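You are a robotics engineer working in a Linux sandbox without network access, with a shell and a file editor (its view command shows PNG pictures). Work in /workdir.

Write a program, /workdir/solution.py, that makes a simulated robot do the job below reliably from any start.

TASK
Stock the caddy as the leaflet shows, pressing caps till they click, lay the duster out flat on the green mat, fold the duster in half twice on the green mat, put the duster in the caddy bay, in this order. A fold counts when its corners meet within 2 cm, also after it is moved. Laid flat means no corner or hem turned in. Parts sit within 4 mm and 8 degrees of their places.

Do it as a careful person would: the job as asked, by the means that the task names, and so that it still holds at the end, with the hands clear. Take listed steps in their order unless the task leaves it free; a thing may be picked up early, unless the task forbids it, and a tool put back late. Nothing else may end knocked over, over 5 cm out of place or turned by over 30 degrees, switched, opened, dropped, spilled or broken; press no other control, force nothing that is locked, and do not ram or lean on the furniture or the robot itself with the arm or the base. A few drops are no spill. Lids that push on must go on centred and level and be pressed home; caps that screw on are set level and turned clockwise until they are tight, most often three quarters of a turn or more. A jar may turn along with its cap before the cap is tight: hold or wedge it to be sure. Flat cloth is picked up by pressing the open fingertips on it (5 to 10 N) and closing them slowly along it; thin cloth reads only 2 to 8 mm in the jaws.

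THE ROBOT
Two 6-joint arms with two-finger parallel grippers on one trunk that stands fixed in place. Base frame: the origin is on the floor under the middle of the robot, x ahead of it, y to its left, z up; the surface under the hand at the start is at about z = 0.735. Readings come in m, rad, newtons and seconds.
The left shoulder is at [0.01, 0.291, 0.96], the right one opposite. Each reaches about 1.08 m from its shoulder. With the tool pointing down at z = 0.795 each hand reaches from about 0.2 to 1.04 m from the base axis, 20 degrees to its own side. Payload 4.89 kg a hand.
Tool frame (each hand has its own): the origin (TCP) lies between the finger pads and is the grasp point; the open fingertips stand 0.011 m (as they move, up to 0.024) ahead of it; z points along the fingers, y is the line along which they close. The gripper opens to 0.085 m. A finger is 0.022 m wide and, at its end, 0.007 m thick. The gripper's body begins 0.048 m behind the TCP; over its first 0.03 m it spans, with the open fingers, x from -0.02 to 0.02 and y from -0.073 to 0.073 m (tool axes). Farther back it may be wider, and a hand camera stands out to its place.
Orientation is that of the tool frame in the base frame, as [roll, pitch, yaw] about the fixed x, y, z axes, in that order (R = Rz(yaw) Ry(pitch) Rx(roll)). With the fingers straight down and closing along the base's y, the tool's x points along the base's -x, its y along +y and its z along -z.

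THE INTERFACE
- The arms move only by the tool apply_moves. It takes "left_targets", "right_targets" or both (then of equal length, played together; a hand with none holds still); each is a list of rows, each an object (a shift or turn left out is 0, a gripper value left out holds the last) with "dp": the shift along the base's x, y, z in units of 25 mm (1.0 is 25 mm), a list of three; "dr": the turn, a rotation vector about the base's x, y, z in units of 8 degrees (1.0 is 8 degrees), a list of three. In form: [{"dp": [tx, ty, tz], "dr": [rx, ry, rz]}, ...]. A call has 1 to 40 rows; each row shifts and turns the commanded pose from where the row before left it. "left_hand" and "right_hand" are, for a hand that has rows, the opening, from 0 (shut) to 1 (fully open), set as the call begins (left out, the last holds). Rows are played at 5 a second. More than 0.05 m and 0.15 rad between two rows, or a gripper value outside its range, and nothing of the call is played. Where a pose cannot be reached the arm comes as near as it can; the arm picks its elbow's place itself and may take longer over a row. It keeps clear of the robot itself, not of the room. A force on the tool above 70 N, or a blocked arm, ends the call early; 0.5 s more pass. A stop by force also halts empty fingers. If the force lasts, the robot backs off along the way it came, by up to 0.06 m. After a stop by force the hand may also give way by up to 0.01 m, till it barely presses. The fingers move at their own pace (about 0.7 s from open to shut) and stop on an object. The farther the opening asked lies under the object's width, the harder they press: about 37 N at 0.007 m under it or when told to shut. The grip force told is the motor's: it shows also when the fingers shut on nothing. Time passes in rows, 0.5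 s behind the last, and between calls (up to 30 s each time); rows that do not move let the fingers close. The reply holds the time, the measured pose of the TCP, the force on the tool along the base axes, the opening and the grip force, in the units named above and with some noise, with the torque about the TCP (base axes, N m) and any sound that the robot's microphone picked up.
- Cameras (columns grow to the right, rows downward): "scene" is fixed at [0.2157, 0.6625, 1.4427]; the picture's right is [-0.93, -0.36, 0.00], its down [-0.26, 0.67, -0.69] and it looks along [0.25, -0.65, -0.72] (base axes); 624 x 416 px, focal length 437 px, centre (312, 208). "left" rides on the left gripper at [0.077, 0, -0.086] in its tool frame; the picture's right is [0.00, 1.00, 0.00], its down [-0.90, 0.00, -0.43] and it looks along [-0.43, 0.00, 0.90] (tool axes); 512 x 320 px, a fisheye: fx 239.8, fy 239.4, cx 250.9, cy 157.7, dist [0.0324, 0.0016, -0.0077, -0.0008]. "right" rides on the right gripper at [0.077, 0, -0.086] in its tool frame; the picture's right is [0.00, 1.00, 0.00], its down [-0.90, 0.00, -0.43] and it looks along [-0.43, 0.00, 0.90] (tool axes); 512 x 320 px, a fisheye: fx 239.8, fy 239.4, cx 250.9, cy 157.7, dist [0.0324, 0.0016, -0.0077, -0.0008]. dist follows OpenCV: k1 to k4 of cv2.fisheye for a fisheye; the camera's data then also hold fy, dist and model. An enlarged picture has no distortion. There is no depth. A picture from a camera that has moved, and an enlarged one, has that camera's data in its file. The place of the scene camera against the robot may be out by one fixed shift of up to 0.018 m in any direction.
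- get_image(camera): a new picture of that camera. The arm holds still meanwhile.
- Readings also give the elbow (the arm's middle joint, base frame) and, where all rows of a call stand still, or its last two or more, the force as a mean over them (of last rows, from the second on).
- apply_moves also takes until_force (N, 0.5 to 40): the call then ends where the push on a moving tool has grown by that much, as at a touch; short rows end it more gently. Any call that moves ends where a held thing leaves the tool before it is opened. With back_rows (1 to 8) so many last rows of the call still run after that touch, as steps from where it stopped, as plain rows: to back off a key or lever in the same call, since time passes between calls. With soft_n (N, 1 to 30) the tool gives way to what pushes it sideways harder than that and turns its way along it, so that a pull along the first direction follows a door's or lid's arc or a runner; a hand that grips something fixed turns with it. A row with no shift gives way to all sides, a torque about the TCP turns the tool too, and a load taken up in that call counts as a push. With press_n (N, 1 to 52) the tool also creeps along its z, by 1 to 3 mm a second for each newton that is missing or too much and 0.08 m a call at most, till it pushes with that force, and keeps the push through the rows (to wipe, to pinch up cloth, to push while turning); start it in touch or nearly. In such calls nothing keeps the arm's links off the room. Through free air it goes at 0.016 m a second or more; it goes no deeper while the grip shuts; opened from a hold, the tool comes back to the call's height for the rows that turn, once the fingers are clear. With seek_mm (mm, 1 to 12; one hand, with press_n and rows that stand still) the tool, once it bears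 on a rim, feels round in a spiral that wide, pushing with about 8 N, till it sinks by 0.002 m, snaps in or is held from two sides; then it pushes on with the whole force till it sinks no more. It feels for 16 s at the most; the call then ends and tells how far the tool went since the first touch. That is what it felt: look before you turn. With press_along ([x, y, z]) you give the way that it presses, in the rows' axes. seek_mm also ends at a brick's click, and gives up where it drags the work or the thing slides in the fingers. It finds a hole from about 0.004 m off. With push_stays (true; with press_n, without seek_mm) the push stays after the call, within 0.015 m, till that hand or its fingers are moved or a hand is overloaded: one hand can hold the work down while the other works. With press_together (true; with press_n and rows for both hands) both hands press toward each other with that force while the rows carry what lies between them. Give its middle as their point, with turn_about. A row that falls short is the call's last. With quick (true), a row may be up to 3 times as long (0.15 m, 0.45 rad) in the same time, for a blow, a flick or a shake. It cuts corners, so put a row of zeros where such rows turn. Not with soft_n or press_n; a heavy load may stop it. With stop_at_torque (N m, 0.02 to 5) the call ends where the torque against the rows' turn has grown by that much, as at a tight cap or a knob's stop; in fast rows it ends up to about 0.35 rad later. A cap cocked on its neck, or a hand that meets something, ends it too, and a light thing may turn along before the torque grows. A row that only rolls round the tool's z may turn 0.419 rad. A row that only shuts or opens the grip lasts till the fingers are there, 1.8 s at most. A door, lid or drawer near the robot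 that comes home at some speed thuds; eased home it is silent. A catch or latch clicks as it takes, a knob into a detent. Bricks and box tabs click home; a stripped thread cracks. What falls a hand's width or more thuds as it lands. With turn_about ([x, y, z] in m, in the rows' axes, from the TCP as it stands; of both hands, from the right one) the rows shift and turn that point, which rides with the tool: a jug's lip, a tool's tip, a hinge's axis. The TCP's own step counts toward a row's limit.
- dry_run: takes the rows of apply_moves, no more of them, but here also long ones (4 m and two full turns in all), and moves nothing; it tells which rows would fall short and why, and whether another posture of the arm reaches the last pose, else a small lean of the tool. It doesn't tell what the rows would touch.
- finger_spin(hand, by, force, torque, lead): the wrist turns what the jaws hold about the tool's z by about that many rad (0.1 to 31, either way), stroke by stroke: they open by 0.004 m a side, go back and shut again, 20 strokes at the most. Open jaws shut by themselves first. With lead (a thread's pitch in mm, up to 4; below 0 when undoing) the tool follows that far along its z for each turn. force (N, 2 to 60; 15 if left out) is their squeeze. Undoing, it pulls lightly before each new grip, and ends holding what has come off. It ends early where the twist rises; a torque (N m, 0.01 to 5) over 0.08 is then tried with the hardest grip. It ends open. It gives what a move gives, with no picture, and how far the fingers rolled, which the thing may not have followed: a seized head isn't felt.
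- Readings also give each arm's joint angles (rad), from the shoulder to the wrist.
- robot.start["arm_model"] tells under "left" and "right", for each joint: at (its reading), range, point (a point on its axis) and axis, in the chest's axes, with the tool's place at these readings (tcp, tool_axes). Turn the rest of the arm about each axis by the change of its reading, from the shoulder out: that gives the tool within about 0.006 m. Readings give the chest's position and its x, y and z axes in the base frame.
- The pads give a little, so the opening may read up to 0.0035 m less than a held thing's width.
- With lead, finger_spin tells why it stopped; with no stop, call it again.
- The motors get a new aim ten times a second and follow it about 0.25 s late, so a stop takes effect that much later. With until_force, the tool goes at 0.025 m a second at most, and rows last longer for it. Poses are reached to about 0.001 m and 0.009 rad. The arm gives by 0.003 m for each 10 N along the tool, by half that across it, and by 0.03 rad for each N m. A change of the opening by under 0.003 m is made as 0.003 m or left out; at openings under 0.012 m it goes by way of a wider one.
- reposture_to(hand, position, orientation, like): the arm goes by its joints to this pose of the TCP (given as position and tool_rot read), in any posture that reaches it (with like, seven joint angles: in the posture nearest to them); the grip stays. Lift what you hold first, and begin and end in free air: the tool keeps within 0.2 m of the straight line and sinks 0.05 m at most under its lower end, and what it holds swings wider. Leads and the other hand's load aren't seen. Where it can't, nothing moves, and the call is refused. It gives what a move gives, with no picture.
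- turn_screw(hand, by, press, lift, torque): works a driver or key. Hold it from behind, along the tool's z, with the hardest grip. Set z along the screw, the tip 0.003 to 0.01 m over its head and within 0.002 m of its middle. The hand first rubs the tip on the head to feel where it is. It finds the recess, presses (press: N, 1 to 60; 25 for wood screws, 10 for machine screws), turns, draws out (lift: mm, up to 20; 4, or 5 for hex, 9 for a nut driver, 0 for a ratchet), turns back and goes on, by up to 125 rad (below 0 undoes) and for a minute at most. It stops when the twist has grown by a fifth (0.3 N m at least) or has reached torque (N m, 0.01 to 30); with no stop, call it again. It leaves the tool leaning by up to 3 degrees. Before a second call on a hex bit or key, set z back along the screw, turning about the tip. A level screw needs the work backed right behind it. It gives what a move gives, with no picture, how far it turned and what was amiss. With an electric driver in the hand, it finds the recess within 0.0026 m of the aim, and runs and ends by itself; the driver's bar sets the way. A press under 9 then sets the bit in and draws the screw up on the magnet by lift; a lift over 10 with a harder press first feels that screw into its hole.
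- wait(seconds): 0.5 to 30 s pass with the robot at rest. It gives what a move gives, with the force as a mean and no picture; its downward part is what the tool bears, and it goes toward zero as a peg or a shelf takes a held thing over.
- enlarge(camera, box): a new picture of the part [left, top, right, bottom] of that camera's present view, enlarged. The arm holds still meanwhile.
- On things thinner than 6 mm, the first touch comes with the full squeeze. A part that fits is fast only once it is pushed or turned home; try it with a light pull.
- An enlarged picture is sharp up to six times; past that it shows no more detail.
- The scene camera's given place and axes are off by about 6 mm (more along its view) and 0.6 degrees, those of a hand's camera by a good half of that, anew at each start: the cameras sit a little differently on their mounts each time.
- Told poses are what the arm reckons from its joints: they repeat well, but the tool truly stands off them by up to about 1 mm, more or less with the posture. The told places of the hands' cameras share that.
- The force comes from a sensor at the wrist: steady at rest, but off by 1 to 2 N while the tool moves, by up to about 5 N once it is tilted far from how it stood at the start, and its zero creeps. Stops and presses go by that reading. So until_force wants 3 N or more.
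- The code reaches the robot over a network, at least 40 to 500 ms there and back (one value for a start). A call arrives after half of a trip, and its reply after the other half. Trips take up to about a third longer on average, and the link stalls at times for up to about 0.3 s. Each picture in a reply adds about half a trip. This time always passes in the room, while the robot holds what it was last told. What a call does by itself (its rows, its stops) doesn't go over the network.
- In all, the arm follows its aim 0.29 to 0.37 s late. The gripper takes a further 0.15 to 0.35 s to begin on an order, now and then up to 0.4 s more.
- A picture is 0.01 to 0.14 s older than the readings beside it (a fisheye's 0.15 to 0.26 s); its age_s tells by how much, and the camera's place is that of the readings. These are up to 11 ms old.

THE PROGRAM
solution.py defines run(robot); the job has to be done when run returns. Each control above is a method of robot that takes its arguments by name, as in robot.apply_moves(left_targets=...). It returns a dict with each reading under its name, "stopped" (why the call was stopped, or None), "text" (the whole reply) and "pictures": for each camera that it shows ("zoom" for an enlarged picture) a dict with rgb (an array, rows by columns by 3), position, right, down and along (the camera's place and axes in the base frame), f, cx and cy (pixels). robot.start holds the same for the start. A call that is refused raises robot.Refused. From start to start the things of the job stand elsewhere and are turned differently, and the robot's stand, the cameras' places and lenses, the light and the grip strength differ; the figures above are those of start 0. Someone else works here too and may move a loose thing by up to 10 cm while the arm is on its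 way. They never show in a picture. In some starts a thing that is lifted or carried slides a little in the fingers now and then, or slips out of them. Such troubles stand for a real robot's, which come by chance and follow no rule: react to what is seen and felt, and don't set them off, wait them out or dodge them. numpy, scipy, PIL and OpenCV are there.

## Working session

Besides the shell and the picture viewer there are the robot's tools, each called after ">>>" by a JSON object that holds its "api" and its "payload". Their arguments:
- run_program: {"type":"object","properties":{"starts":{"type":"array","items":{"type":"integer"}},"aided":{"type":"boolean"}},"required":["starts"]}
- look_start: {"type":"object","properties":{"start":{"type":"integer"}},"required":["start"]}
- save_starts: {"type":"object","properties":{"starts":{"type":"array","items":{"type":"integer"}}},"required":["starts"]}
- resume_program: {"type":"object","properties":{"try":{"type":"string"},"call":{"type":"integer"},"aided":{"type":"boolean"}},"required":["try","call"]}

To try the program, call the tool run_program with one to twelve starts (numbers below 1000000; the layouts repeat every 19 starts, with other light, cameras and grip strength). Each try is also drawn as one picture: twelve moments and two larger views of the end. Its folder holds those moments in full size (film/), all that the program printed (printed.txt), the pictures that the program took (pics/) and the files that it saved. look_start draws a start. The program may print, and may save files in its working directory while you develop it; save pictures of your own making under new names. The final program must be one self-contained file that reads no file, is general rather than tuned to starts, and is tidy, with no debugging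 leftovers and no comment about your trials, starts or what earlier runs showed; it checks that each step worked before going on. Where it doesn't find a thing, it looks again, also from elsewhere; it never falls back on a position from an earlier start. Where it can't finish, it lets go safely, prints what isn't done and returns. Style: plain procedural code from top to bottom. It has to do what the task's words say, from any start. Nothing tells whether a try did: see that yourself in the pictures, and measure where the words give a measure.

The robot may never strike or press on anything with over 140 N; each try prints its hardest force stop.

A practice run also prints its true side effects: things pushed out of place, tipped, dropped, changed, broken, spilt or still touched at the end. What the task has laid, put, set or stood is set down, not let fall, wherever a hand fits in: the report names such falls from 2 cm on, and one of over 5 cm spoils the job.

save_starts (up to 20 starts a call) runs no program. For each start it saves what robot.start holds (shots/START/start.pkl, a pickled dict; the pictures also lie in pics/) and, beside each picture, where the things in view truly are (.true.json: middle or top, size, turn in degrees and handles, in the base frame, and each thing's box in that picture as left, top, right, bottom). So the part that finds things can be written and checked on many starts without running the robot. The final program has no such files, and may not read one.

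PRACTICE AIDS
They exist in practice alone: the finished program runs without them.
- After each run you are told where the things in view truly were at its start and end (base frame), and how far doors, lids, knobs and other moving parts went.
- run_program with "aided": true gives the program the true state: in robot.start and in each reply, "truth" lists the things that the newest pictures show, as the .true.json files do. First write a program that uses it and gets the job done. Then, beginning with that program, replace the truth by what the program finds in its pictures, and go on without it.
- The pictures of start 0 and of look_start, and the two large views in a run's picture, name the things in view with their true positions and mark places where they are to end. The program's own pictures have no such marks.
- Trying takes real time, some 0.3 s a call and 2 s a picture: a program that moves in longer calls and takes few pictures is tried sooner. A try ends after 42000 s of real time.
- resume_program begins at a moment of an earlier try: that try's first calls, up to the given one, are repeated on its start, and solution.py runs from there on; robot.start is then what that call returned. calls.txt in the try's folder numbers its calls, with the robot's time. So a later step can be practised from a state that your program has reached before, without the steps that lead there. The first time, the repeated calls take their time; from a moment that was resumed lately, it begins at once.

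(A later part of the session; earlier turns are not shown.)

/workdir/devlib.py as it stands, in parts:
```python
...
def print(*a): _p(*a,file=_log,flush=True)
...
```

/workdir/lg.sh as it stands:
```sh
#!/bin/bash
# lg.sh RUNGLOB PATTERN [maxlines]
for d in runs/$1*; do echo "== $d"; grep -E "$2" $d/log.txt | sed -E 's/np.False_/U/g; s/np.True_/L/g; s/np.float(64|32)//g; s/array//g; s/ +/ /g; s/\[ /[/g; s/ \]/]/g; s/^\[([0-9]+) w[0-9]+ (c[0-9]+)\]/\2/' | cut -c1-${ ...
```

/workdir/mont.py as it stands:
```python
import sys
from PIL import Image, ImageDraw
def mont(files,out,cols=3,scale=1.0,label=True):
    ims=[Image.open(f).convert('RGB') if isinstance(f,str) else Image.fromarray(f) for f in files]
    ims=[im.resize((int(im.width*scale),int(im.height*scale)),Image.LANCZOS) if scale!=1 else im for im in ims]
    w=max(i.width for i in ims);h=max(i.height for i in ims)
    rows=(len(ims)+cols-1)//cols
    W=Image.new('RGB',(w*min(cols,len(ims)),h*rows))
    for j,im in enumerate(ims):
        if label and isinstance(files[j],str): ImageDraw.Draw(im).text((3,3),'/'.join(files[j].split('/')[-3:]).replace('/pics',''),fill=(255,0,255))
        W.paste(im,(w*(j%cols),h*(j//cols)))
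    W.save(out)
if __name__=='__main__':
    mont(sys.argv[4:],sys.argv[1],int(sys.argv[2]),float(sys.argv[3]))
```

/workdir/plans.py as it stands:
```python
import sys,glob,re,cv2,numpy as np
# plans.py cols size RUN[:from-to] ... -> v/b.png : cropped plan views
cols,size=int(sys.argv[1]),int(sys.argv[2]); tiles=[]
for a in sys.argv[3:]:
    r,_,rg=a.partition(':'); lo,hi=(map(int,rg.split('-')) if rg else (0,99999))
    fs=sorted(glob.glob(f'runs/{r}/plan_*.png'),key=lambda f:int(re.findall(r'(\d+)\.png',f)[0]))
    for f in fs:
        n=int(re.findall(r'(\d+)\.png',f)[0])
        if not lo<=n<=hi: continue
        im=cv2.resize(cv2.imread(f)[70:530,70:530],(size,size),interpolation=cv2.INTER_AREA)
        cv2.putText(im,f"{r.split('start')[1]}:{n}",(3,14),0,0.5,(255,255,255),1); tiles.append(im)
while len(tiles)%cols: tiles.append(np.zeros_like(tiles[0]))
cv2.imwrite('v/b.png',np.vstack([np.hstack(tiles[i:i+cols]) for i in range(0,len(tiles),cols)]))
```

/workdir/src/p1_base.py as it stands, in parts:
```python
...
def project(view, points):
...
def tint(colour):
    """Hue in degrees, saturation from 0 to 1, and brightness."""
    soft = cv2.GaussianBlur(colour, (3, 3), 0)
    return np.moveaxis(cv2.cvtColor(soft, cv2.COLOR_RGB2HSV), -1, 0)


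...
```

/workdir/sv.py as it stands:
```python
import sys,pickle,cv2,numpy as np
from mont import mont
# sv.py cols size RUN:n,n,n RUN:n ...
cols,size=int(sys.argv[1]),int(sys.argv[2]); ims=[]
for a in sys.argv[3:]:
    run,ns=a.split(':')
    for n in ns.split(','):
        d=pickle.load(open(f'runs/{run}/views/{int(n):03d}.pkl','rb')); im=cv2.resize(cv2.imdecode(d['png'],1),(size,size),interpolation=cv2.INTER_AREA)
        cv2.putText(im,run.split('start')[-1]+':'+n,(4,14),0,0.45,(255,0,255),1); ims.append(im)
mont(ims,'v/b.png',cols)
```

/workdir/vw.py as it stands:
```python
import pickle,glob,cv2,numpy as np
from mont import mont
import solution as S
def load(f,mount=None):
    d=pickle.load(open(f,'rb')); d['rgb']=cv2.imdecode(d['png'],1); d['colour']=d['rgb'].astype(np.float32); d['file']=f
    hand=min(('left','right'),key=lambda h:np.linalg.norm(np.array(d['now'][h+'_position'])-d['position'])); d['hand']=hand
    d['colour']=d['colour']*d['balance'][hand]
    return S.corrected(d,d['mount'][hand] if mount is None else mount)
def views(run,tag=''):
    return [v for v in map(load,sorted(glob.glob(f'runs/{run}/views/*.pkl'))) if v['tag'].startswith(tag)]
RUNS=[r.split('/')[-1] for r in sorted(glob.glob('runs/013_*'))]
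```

```bash
cd /workdir && W=150 ./lg.sh 057_start34 "." 900 | sed -n '/^c62/,$p' | grep -v -E "File|~~|^ " | head -40; W=150 ./lg.sh 057_start52 "." 900 | sed -n '/^c62/,$p' | grep -v -E "File|~~|^ |track|T caddy" | head -64;  W=200 ./lg.sh 057_start27 "." 900 | sed -n '/^c703/,$p' | grep -v -E "File|~~|^ "
```

```text
c703 folded? 1 share 0.5 [-2. -0. -2. 0.] [0. 1. 9. 4.] -4 5
c703 STAGE 2 0
c712 STOP stopped in row 1 (right hand): the held thing left the tool; the commanded pose is now the measured one
c714 scooped right 2 0.0 0.0007 0.0051
c722 T view 0.5 0.755 [[666, 327, 741], [666, 320, 741], [373, 328, 744], [376, 319, 755]]
c722 folded? 2 share 0.43
c722 folded? 2 share 0.43
c722 folded? 1 share 0.43 [-6. -1. -37. -36.] [4. 0. 7. 4.] -2 4
c722 folded? 0 share 0.43
c722 STAGE 0 0
c722 edges [(0.74, [0.66, 0.32], [0.41, 0.33]), (0.98, [0.41, 0.19], [0.67, 0.18])]
c723 edge lay flip [(0.014), (0.014)] [(-0.8), (0.8)]
c728 lever [('r', (5.2), -32, (1.4), (0.0)), ('l', (4.8), -2, (1.2), (0.0))]
c729 TXT the left forearm leant on something, up to 67 N
c729 TXT hardest press of base, trunk or arm so far: 67 N
c730 TXT the left forearm leant on something, up to 68 N
c730 TXT hardest press of base, trunk or arm so far: 67 N
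c731 STOP stopped in row 1 (right hand): the arm was blocked (hand on the other arm); the commanded pose is now the measured one
c731 TXT the left forearm leant on something, up to 71 N
c731 TXT hardest press of base, trunk or arm so far: 74 N
c731 TROUBLE solution.py", line 1179, in pinch
RuntimeError: an arm ran into something
c732 TXT the left forearm leant on something, up to 17 N
c732 TXT hardest press of base, trunk or arm so far: 74 N
c733 TXT the left forearm leant on something, up to 20 N
c733 TXT hardest press of base, trunk or arm so far: 74 N
c734 STOP stopped in row 2 (right hand): the arm was blocked; the commanded pose is now the measured one
c734 TXT left hand out of reach, approached as far as the arm can: row 2 (row 2: the arm would meet the other arm; short by 0.023 m and 0.0 rad)
c734 TXT the right wrist leant on something, up to 42 N
c734 TXT hardest press of base, trunk or arm so far: 74 N
c734 FAILED "solution.py", line 1786, in run
RuntimeError: an arm ran into something
c735 STOP stopped in row 1 (left hand): the arm was blocked (arm near the other arm); the commanded pose is now the measured one
c735 TXT hardest press of base, trunk or arm so far: 74 N
```

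```bash
cd /workdir && W=150 ./lg.sh 057_start34 "." 900 | grep -v -E "File|~~|^ " | tail -n +7 | head -36; W=150 ./lg.sh 057_start52 "." 900 | grep -v -E "File|~~|^ |track|T caddy|ease|hold" | tail -n +7 | head -44
```

```text
c66 inspect bottle [('bottle', U, (0.75)), ('bottle', L, (0.17)), ('bottle cap', U, (0.26)), ('bottle cap', L, (0.31))]
c70 hover bottle 0.71 yaw 1.4 0.0 crowd 0.02
c70 T err [-0.4 0.1 0.] 0
c73 down ((0.84), ([-0.2, 0.2, 0.]))
c74 gripped 0.0327 22.7
c76 STOP stopped in row 11 (right hand): the held thing left the tool; the commanded pose is now the measured one
c76 TXT heard: thud
c84 inspect bottle []
c92 inspect bottle [('bottle', U, (0.27)), ('bottle', L, (0.39)), ('bottle cap', U, (0.89)), ('bottle cap', L, (0.79))]
c108 inspect bottle [('bottle', U, (0.23)), ('bottle', L, (0.73)), ('bottle cap', U, (0.66)), ('bottle cap', L, (0.69))]
c112 spots [((0.23), ([0.56, -0.28, 0.76]), (-1.0)), ((0.24), ([0.59, -0.31, 0.76]), (-1.0))]
c116 spots [((0.01), ([0.54, 0.21, 0.76]), (-0.5)), ((0.01), ([0.57, 0.18, 0.76]), (-0.5))]
c120 hover bottle 0.81 yaw 0.7 -0.0 crowd 7.36
c120 T err [4. 4.5 0.] 90
c123 down ((0.89), ([0.3, 0.4, 0.]))
c124 gripped 0.0323 22.1
c128 laid [0.54 0.21 0.755] [-0.1 0.4 0.5] 1
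c131 regrip 0.0327
c133 stood 0.7936 [0.4 0.1 2.9]
c140 DRY right hand would fall short: row 2 (row 2: joint 3 at its end (1 is at the shoulder); short by 0.006 m and 0.035 rad; no clear posture reach
c144 inspect bottle [('bottle', U, (0.5)), ('bottle', L, (0.25)), ('bottle cap', U, (0.28)), ('bottle cap', L, (0.3))]
c152 inspect bottle []
c160 inspect bottle []
c168 inspect bottle [('bottle', U, (0.24)), ('bottle', L, (0.4)), ('bottle cap', U, (0.89)), ('bottle cap', L, (0.79))]
c181 DRY right hand would fall short: row 2 (row 2: joint 3 at its end (1 is at the shoulder); short by 0.005 m and 0.017 rad; no clear posture reach
c185 inspect bottle [('bottle', U, (0.49)), ('bottle', L, (0.19)), ('bottle cap', U, (0.28)), ('bottle cap', L, (0.28))]
c230 DRY right hand would fall short: row 2 (row 2: joint 3 at its end (1 is at the shoulder); short by 0.014 m and 0.07 rad; no clear posture reache
c231 DRY right hand would fall short: row 3 (row 3: joint 3 at its end (1 is at the shoulder); short by 0.008 m and 0.07 rad; no clear posture reache
c235 inspect bottle [('bottle', U, (0.49)), ('bottle', L, (0.22)), ('bottle cap', U, (0.26)), ('bottle cap', L, (0.28))]
c235 FAILED Traceback (most recent call last):
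RuntimeError: the bottle is not to be found
c66 inspect bottle [('bottle', U, (0.8)), ('bottle', L, (0.16)), ('bottle cap', U, (0.25)), ('bottle cap', L, (0.3))]
c70 hover bottle 0.69 yaw -1.5 -0.0 crowd 0.0
c70 T err [1.5 0.3 0.] 0
c73 down ((0.81), ([0.1, -0.2, 0.]))
c74 gripped 0.0329 31.9
c76 STOP stopped in row 16 (right hand): the held thing left the tool; the commanded pose is now the measured one
c76 TXT heard: thud
c84 inspect bottle []
c92 inspect bottle [('bottle', U, (0.28)), ('bottle', L, (0.4)), ('bottle cap', U, (0.89)), ('bottle cap', L, (0.78))]
c108 inspect bottle [('bottle', U, (0.79)), ('bottle', L, (0.19)), ('bottle cap', U, (0.26)), ('bottle cap', L, (0.32))]
c112 hover bottle 0.85 yaw -0.5 -0.0 crowd 18.87
c112 T err [0.6 0.9 0.] 1
c115 down ((0.89), ([-0.2, 0.1, 0.]))
c116 gripped 0.0329 31.3
c121 T held [-0.7 0.8 -0.1] 1
c123 touch [0.5 -0.1 15.3] [-0.6 0.3 1.1]
c128 T held [-0.1 -0. -0.4] 1
c130 touch [-1.1 0.1 14.7] [-0.7 -0.3 0.3]
c140 in place? bottle 0.87 [-0.2 -0.8 0.]
c141 T placed bottle [-0.7 1.1 43.4] 1
c149 inspect bottle cap [('bottle cap', U, (0.89)), ('bottle cap', L, (0.79))]
c153 hover bottle cap 0.83 yaw 0.2 0.0 crowd 0.16
c153 T err [0.4 0.9 0.5] 0
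c156 down ((0.9), ([0.3, 0.2, 0.]))
c157 gripped 0.0265 40.7
c162 T held [0.9 -0. 0.4] 1
c164 touch [-0.2 0.5 0.9] [-0.5 0.5 1.3]
c171 in place? bottle cap 0.42 [7.7 -4.4 0.]
c179 inspect bottle cap []
c187 inspect bottle cap []
c195 inspect bottle cap []
c208 DRY right hand would fall short: row 2 (row 2: the arm is stretched; short by 0.004 m and 0.017 rad; no clear posture reaches the last pose from
c212 inspect bottle cap []
c240 inspect bottle cap []
c264 inspect bottle cap [('bottle cap', U, (0.54)), ('bottle cap', L, (0.61)), ('bottle cap', U, (0.41)), ('bottle cap', L, (0.38))]
c265 DRY right hand would fall short: row 1, 2 (row 1: joint 3 at its end (1 is at the shoulder); short by 0.007 m and 0.035 rad; no clear posture re
c270 end 0.71 1.05
c274 spots [((0.26), ([0.65, -0.19, 0.76]), (0.0)), ((0.59), ([0.5 , -0.34, 0.76]), (1.0))]
c278 spots [((0.26), ([0.65, -0.19, 0.76]), (0.0)), ((0.59), ([0.5 , -0.34, 0.76]), (1.0))]
c282 hover bottle cap 0.29 yaw -1.6 0.0 crowd 30.15
c282 T err [-11.5 8.9 -81.7] 11
c290 inspect bottle cap [('bottle cap', U, (0.58)), ('bottle cap', L, (0.55))]
c294 hover bottle cap 0.23 yaw -0.4 -0.0 crowd 24.71
c294 T err [-3.1 14.9 -82.5] 11
```

```bash
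cd /workdir && python3 sv.py 5 320 057_start34:139,144 057_start52:140,171,282; W=150 ./lg.sh 057_start52 "." 900 | sed -n '/^c157/,/^c179/p' | head -14; python3 - <<'E'
import numpy as np,cv2
from vw import *
for n in (139,144):
    v=load(f'runs/057_start34/views/{n}.pkl'); t=v['truth']['cleaner bottle']; h,s,b=S.tint(v['colour'])
    p=S.project(v,np.array([*t['centre'][:2],0.824])).astype(int); print(np.percentile(b,[50,90,99]), b[p[1],p[0]], s[p[1],p[0]])
E
```

```text
c157 gripped 0.0265 40.7
c161 track [3.3 0.8 0.] 0.004 0.081
c162 hold 0.86 0.79 [0. -0. -3.7] 0.0 0.0265
c162 hold 0.86 0.81 [4.2 -0. -8.5] 15.1 0.0265
c162 T held [0.9 -0. 0.4] 1
c162 T caddy [4.6 1.3] 0.0
c164 touch [-0.2 0.5 0.9] [-0.5 0.5 1.3]
c170 track [-3.7 -1. 0.] 0.0 0.059
c171 in place? bottle cap 0.42 [7.7 -4.4 0.]
c179 inspect bottle cap []
[ 96.4375 106.75   226.25  ] 223.625 0.055281542
[ 96.4375 105.8125 223.125 ] 224.5625 0.06548941
```

View /workdir/v/b.png

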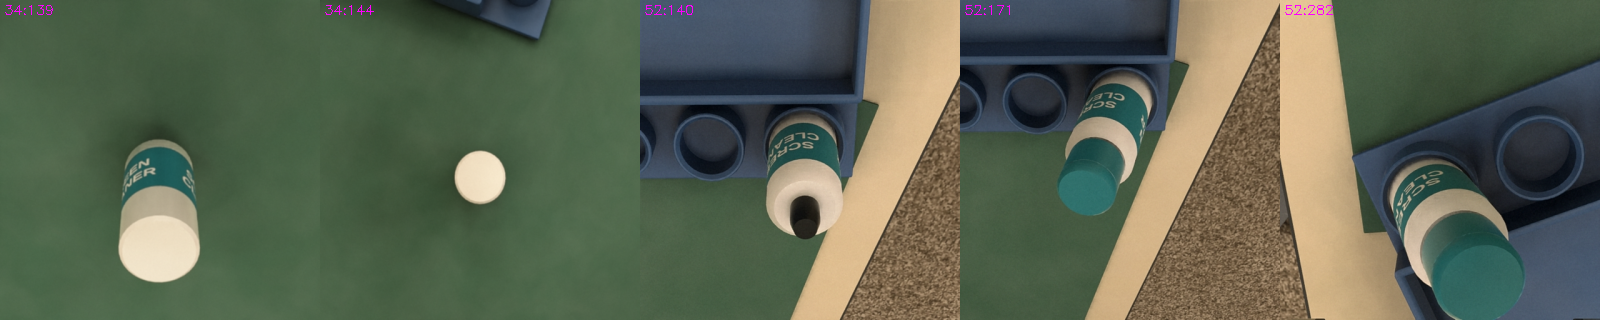

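```bash
cd /workdir && for a in 42:694:805 29:850:913 29:1056:1208 51:637:754 27:660:703; do IFS=: read s f t <<< $a; echo == $s; W=140 ./lg.sh 057_start$s "." 2000 | awk -v f=$f -v t=$t '{n=substr($1,2)+0; if(n>=f&&n<=t)print}' | grep -v -E "STAGE|edges|stretched|lever|share [0-9.]+$|corner " | uniq | awk '!/DRY/||!d[$3]++'; done; python3 plans.py 6 266 057_start42:722-805 057_start29:913-913 057_start29:1084-1208 057_start51:665-754 057_start27:688-722
```

```text
== 42
c694 T view 0.99 0.747 [[339, 305, 738], [633, 304, 738], [635, 19, 739], [346, 26, 747]]
c694 folded? 0 share 0.98 [-8. -4. -0. 1.] [6. 4. 9. 7.] -3 6
c705 pinched ['right', 'left'] [0.0024, 0.0024] [0.7644, 0.7648]
c722 T view 0.52 0.745 [[339, 200, 740], [633, 205, 739], [637, 203, 738], [346, 200, 738]]
c722 folded? 1 share 0.5 [-1. -1. -0. 3.] [6. 3. 1. 8.] -3 5
c728 heights [-1. 1.]
c737 folded? 1 share 0.5 [-1. -1. -0. 3.] [6. 3. 1. 8.] -3 5
c748 scooped right 2 0.0 0.0003 0.0029
c758 scooped left 2 0.0 0.0006 0.0009
c767 T view 0.5 0.753 [[337, 192, 739], [631, 204, 740], [637, 203, 738], [342, 191, 738]]
c771 T view 0.5 0.753 [[337, 192, 739], [631, 204, 740], [637, 203, 738], [342, 191, 738]]
c771 folded? 1 share 0.47 [-13. 1. -5. 1.] [4. 0. 9. 7.] -1 6
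c782 scooped right 2 0.0 0.0002 0.0029
c792 scooped left 2 0.0 0.0005 0.0
c801 T view 0.49 0.754 [[334, 171, 741], [625, 205, 740], [637, 203, 740], [354, 184, 738]]
c805 T view 0.49 0.754 [[334, 171, 741], [625, 205, 740], [637, 203, 740], [354, 184, 738]]
c805 folded? 1 share 0.46 [-15. 3. -8. 6.] [8. 1. 9. 21.] -3 15
== 29
c850 T view 0.98 0.752 [[711, -7, 738], [693, 264, 748], [412, 272, 743], [422, -4, 738]]
c850 folded? 0 share 0.98 [-3. -2. -2. 2.] [9. 11. 6. 14.] -2 10
c885 T view 0.99 0.752 [[714, -9, 738], [700, 273, 752], [408, 277, 744], [418, -10, 738]]
c885 folded? 0 share 0.99 [-2. -2. -2. 1.] [4. 5. 2. 8.] -2 5
c896 pinched ['right', 'left'] [0.0025, 0.0025] [0.7642, 0.7647]
c913 T view 0.51 0.754 [[723, 155, 740], [700, 161, 754], [410, 171, 744], [430, 176, 743]]
c913 folded? 1 share 0.5 [-2. -1. -1. 18.] [6. 2. 19. 8.] -2 14
== 29
c1056 T view 0.99 0.75 [[707, 275, 741], [424, 253, 750], [429, -32, 741], [717, -19, 738]]
c1056 folded? 0 share 0.98 [-4. -3. -0. 1.] [12. 6. 3. 3.] -2 7
c1067 pinched ['right', 'left'] [0.0025, 0.0025] [0.7646, 0.7648]
c1084 T view 0.52 0.753 [[711, 175, 744], [426, 171, 753], [413, 178, 738], [709, 174, 742]]
c1084 folded? 1 share 0.5 [-1. 0. -1. 1.] [1. 3. 3. 4.] -3 3
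c1090 heights [2. 8.]
c1099 folded? 1 share 0.5 [-1. 0. -1. 1.] [1. 3. 3. 4.] -3 3
c1110 scooped right 2 0.0 -0.0 0.0019
c1120 scooped left 2 0.0 0.0005 0.0015
c1129 T view 0.51 0.752 [[711, 175, 744], [427, 176, 752], [416, 177, 738], [709, 174, 742]]
c1133 T view 0.51 0.752 [[711, 175, 744], [427, 176, 752], [416, 177, 738], [709, 174, 742]]
c1133 folded? 1 share 0.48 [-3. -2. -5. -2.] [2. 3. 3. 5.] -1 4
c1144 scooped right 2 0.0 -0.0001 0.0025
c1154 scooped left 2 0.0 0.0004 0.0031
c1155 T scooped 0.5 0.763 [[281, -1, -25], [-8, -6, -6], [-14, -11, -13], [279, -2, -27]]
c1158 T placed 0.25 0.772 [[16, -8, -30], [6, -15, -13], [19, -30, -16], [14, -9, -32]]
c1167 T view 0.25 0.765 [[711, 175, 743], [711, 165, 742], [716, 154, 746], [709, 174, 741]]
c1167 folded? 2 share 0.24 [-8. -8. 4. 10.] [6. 4. 10. 0.] -4 8
c1173 heights [3.]
c1178 folded? 2 share 0.24 [-8. -8. 4. 10.] [6. 4. 10. 0.] -4 8
c1183 track [-0.1 -0.2 0.] 0.0 0.057
c1193 scooped right 4 0.0 0.0001 0.0037
c1208 T view 0.28 0.767 [[506, -199, 748], [516, -220, 747], [527, -224, 751], [503, -200, 746]]
c1208 folded? 2 share 0.25 [-12. -2. 7. 19.] [3. 5. 15. 4.] -2 13
c1208 ENOUGH KeyError('enough')
== 51
c637 T view 1.0 0.751 [[423, 409, 738], [465, 131, 744], [741, 142, 745], [716, 431, 745]]
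c637 folded? 0 share 0.99 [-4. -1. -1. 0.] [2. 12. 1. 4.] -3 8
c648 pinched ['right', 'left'] [0.0023, 0.0027] [0.7646, 0.7656]
c665 T view 0.52 0.76 [[434, 295, 738], [447, 285, 738], [715, 323, 738], [721, 317, 760]]
c665 folded? 1 share 0.5 [-2. 1. -1. 0.] [7. 0. 1. 8.] -2 4
c671 heights [1. 15.]
c680 folded? 1 share 0.5 [-2. 1. -1. 0.] [7. 0. 1. 8.] -2 4
c691 scooped right 2 0.0 0.0002 0.0023
c701 scooped left 2 0.0 0.0006 0.0097
c710 T view 0.52 0.76 [[439, 288, 739], [447, 279, 739], [715, 323, 738], [720, 317, 760]]
c714 T view 0.52 0.76 [[439, 288, 739], [447, 279, 739], [715, 323, 738], [720, 317, 760]]
c714 folded? 1 share 0.48 [-5. -0. -4. -3.] [11. 1. 1. 7.] -3 7
c725 scooped right 2 0.0 0.0004 0.0023
c735 scooped left 2 0.0 0.0005 0.004
c736 T scooped 0.5 0.764 [[-8, -12, -16], [-4, -19, -27], [268, 30, -31], [273, 24, -9]]
c738 STOP stopped in row 7 (left hand): the held thing left the tool; the commanded pose is now the measured one
c741 T placed 0.45 0.767 [[4, -68, -33], [10, -75, -33], [269, 17, -33], [271, 13, -15]]
c750 T view 0.47 0.767 [[450, 238, 738], [456, 231, 738], [715, 323, 738], [717, 319, 756]]
c754 T view 0.47 0.767 [[450, 238, 738], [456, 231, 738], [715, 323, 738], [717, 319, 756]]
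c754 folded? 1 share 0.45 [-7. 5. -42. 13.] [10. 14. 1. 12.] -19 9
== 27
c660 T view 1.0 0.753 [[673, 420, 738], [675, 132, 738], [383, 121, 738], [381, 407, 753]]
c660 folded? 0 share 0.99 [-2. -1. 1. 2.] [4. 3. 11. 2.] -2 7
c671 pinched ['right', 'left'] [0.0024, 0.0024] [0.764, 0.7642]
c688 T view 0.51 0.755 [[667, 328, 739], [666, 321, 739], [373, 328, 744], [377, 323, 755]]
c688 folded? 1 share 0.5 [-2. -0. -2. 0.] [0. 1. 9. 4.] -4 5
c694 heights [7. -16.]
c703 folded? 1 share 0.5 [-2. -0. -2. 0.] [0. 1. 9. 4.] -4 5
```

View /workdir/v/b.png

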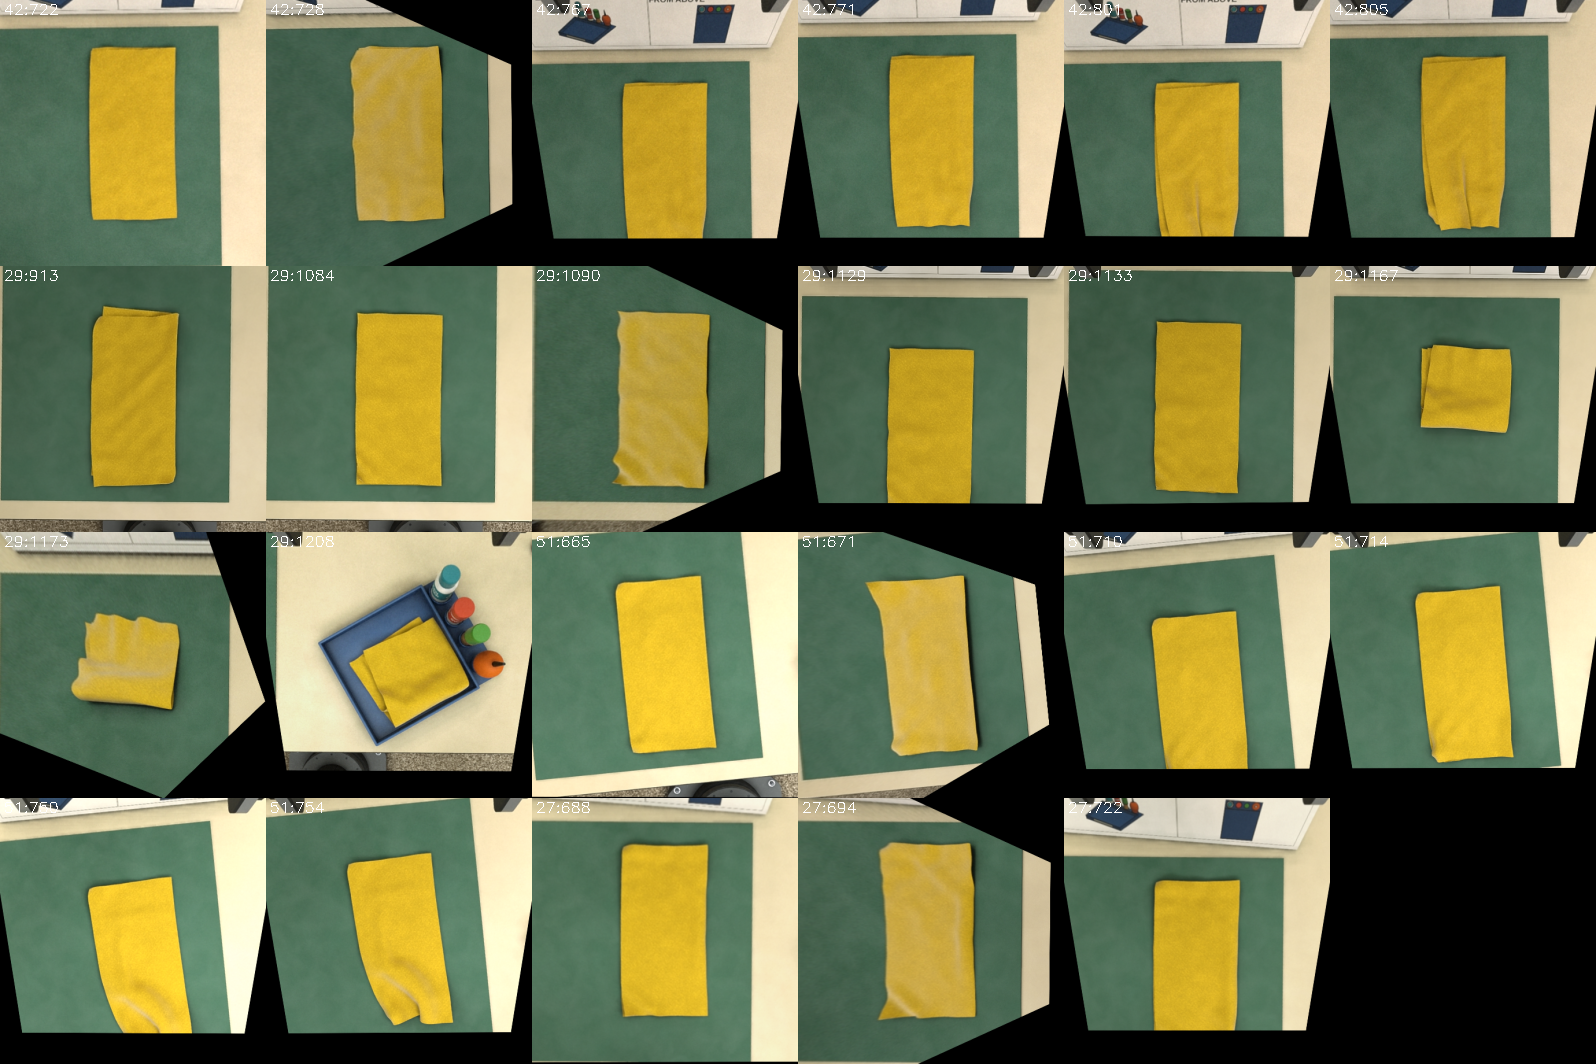

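```bash
cd /workdir && wc -l src/*.py
```

```text
    85 src/dev_head.py
    30 src/m_data.py
    16 src/m_fold.py
     9 src/m_full.py
    12 src/m_loop.py
    39 src/m_move.py
     1 src/m_none.py
    30 src/m_pics.py
    51 src/m_scoop.py
    51 src/m_scoop049.py
    10 src/m_spread.py
     8 src/m_stock.py
    48 src/m_tent.py
    26 src/m_x.py
   323 src/old_air.py
   358 src/p1_base.py
   622 src/p2_parts.py
   447 src/p3_cloth.py
   191 src/p4_fold.py
    43 src/p5_run.py
    22 src/x_head.py
  2422 total
```

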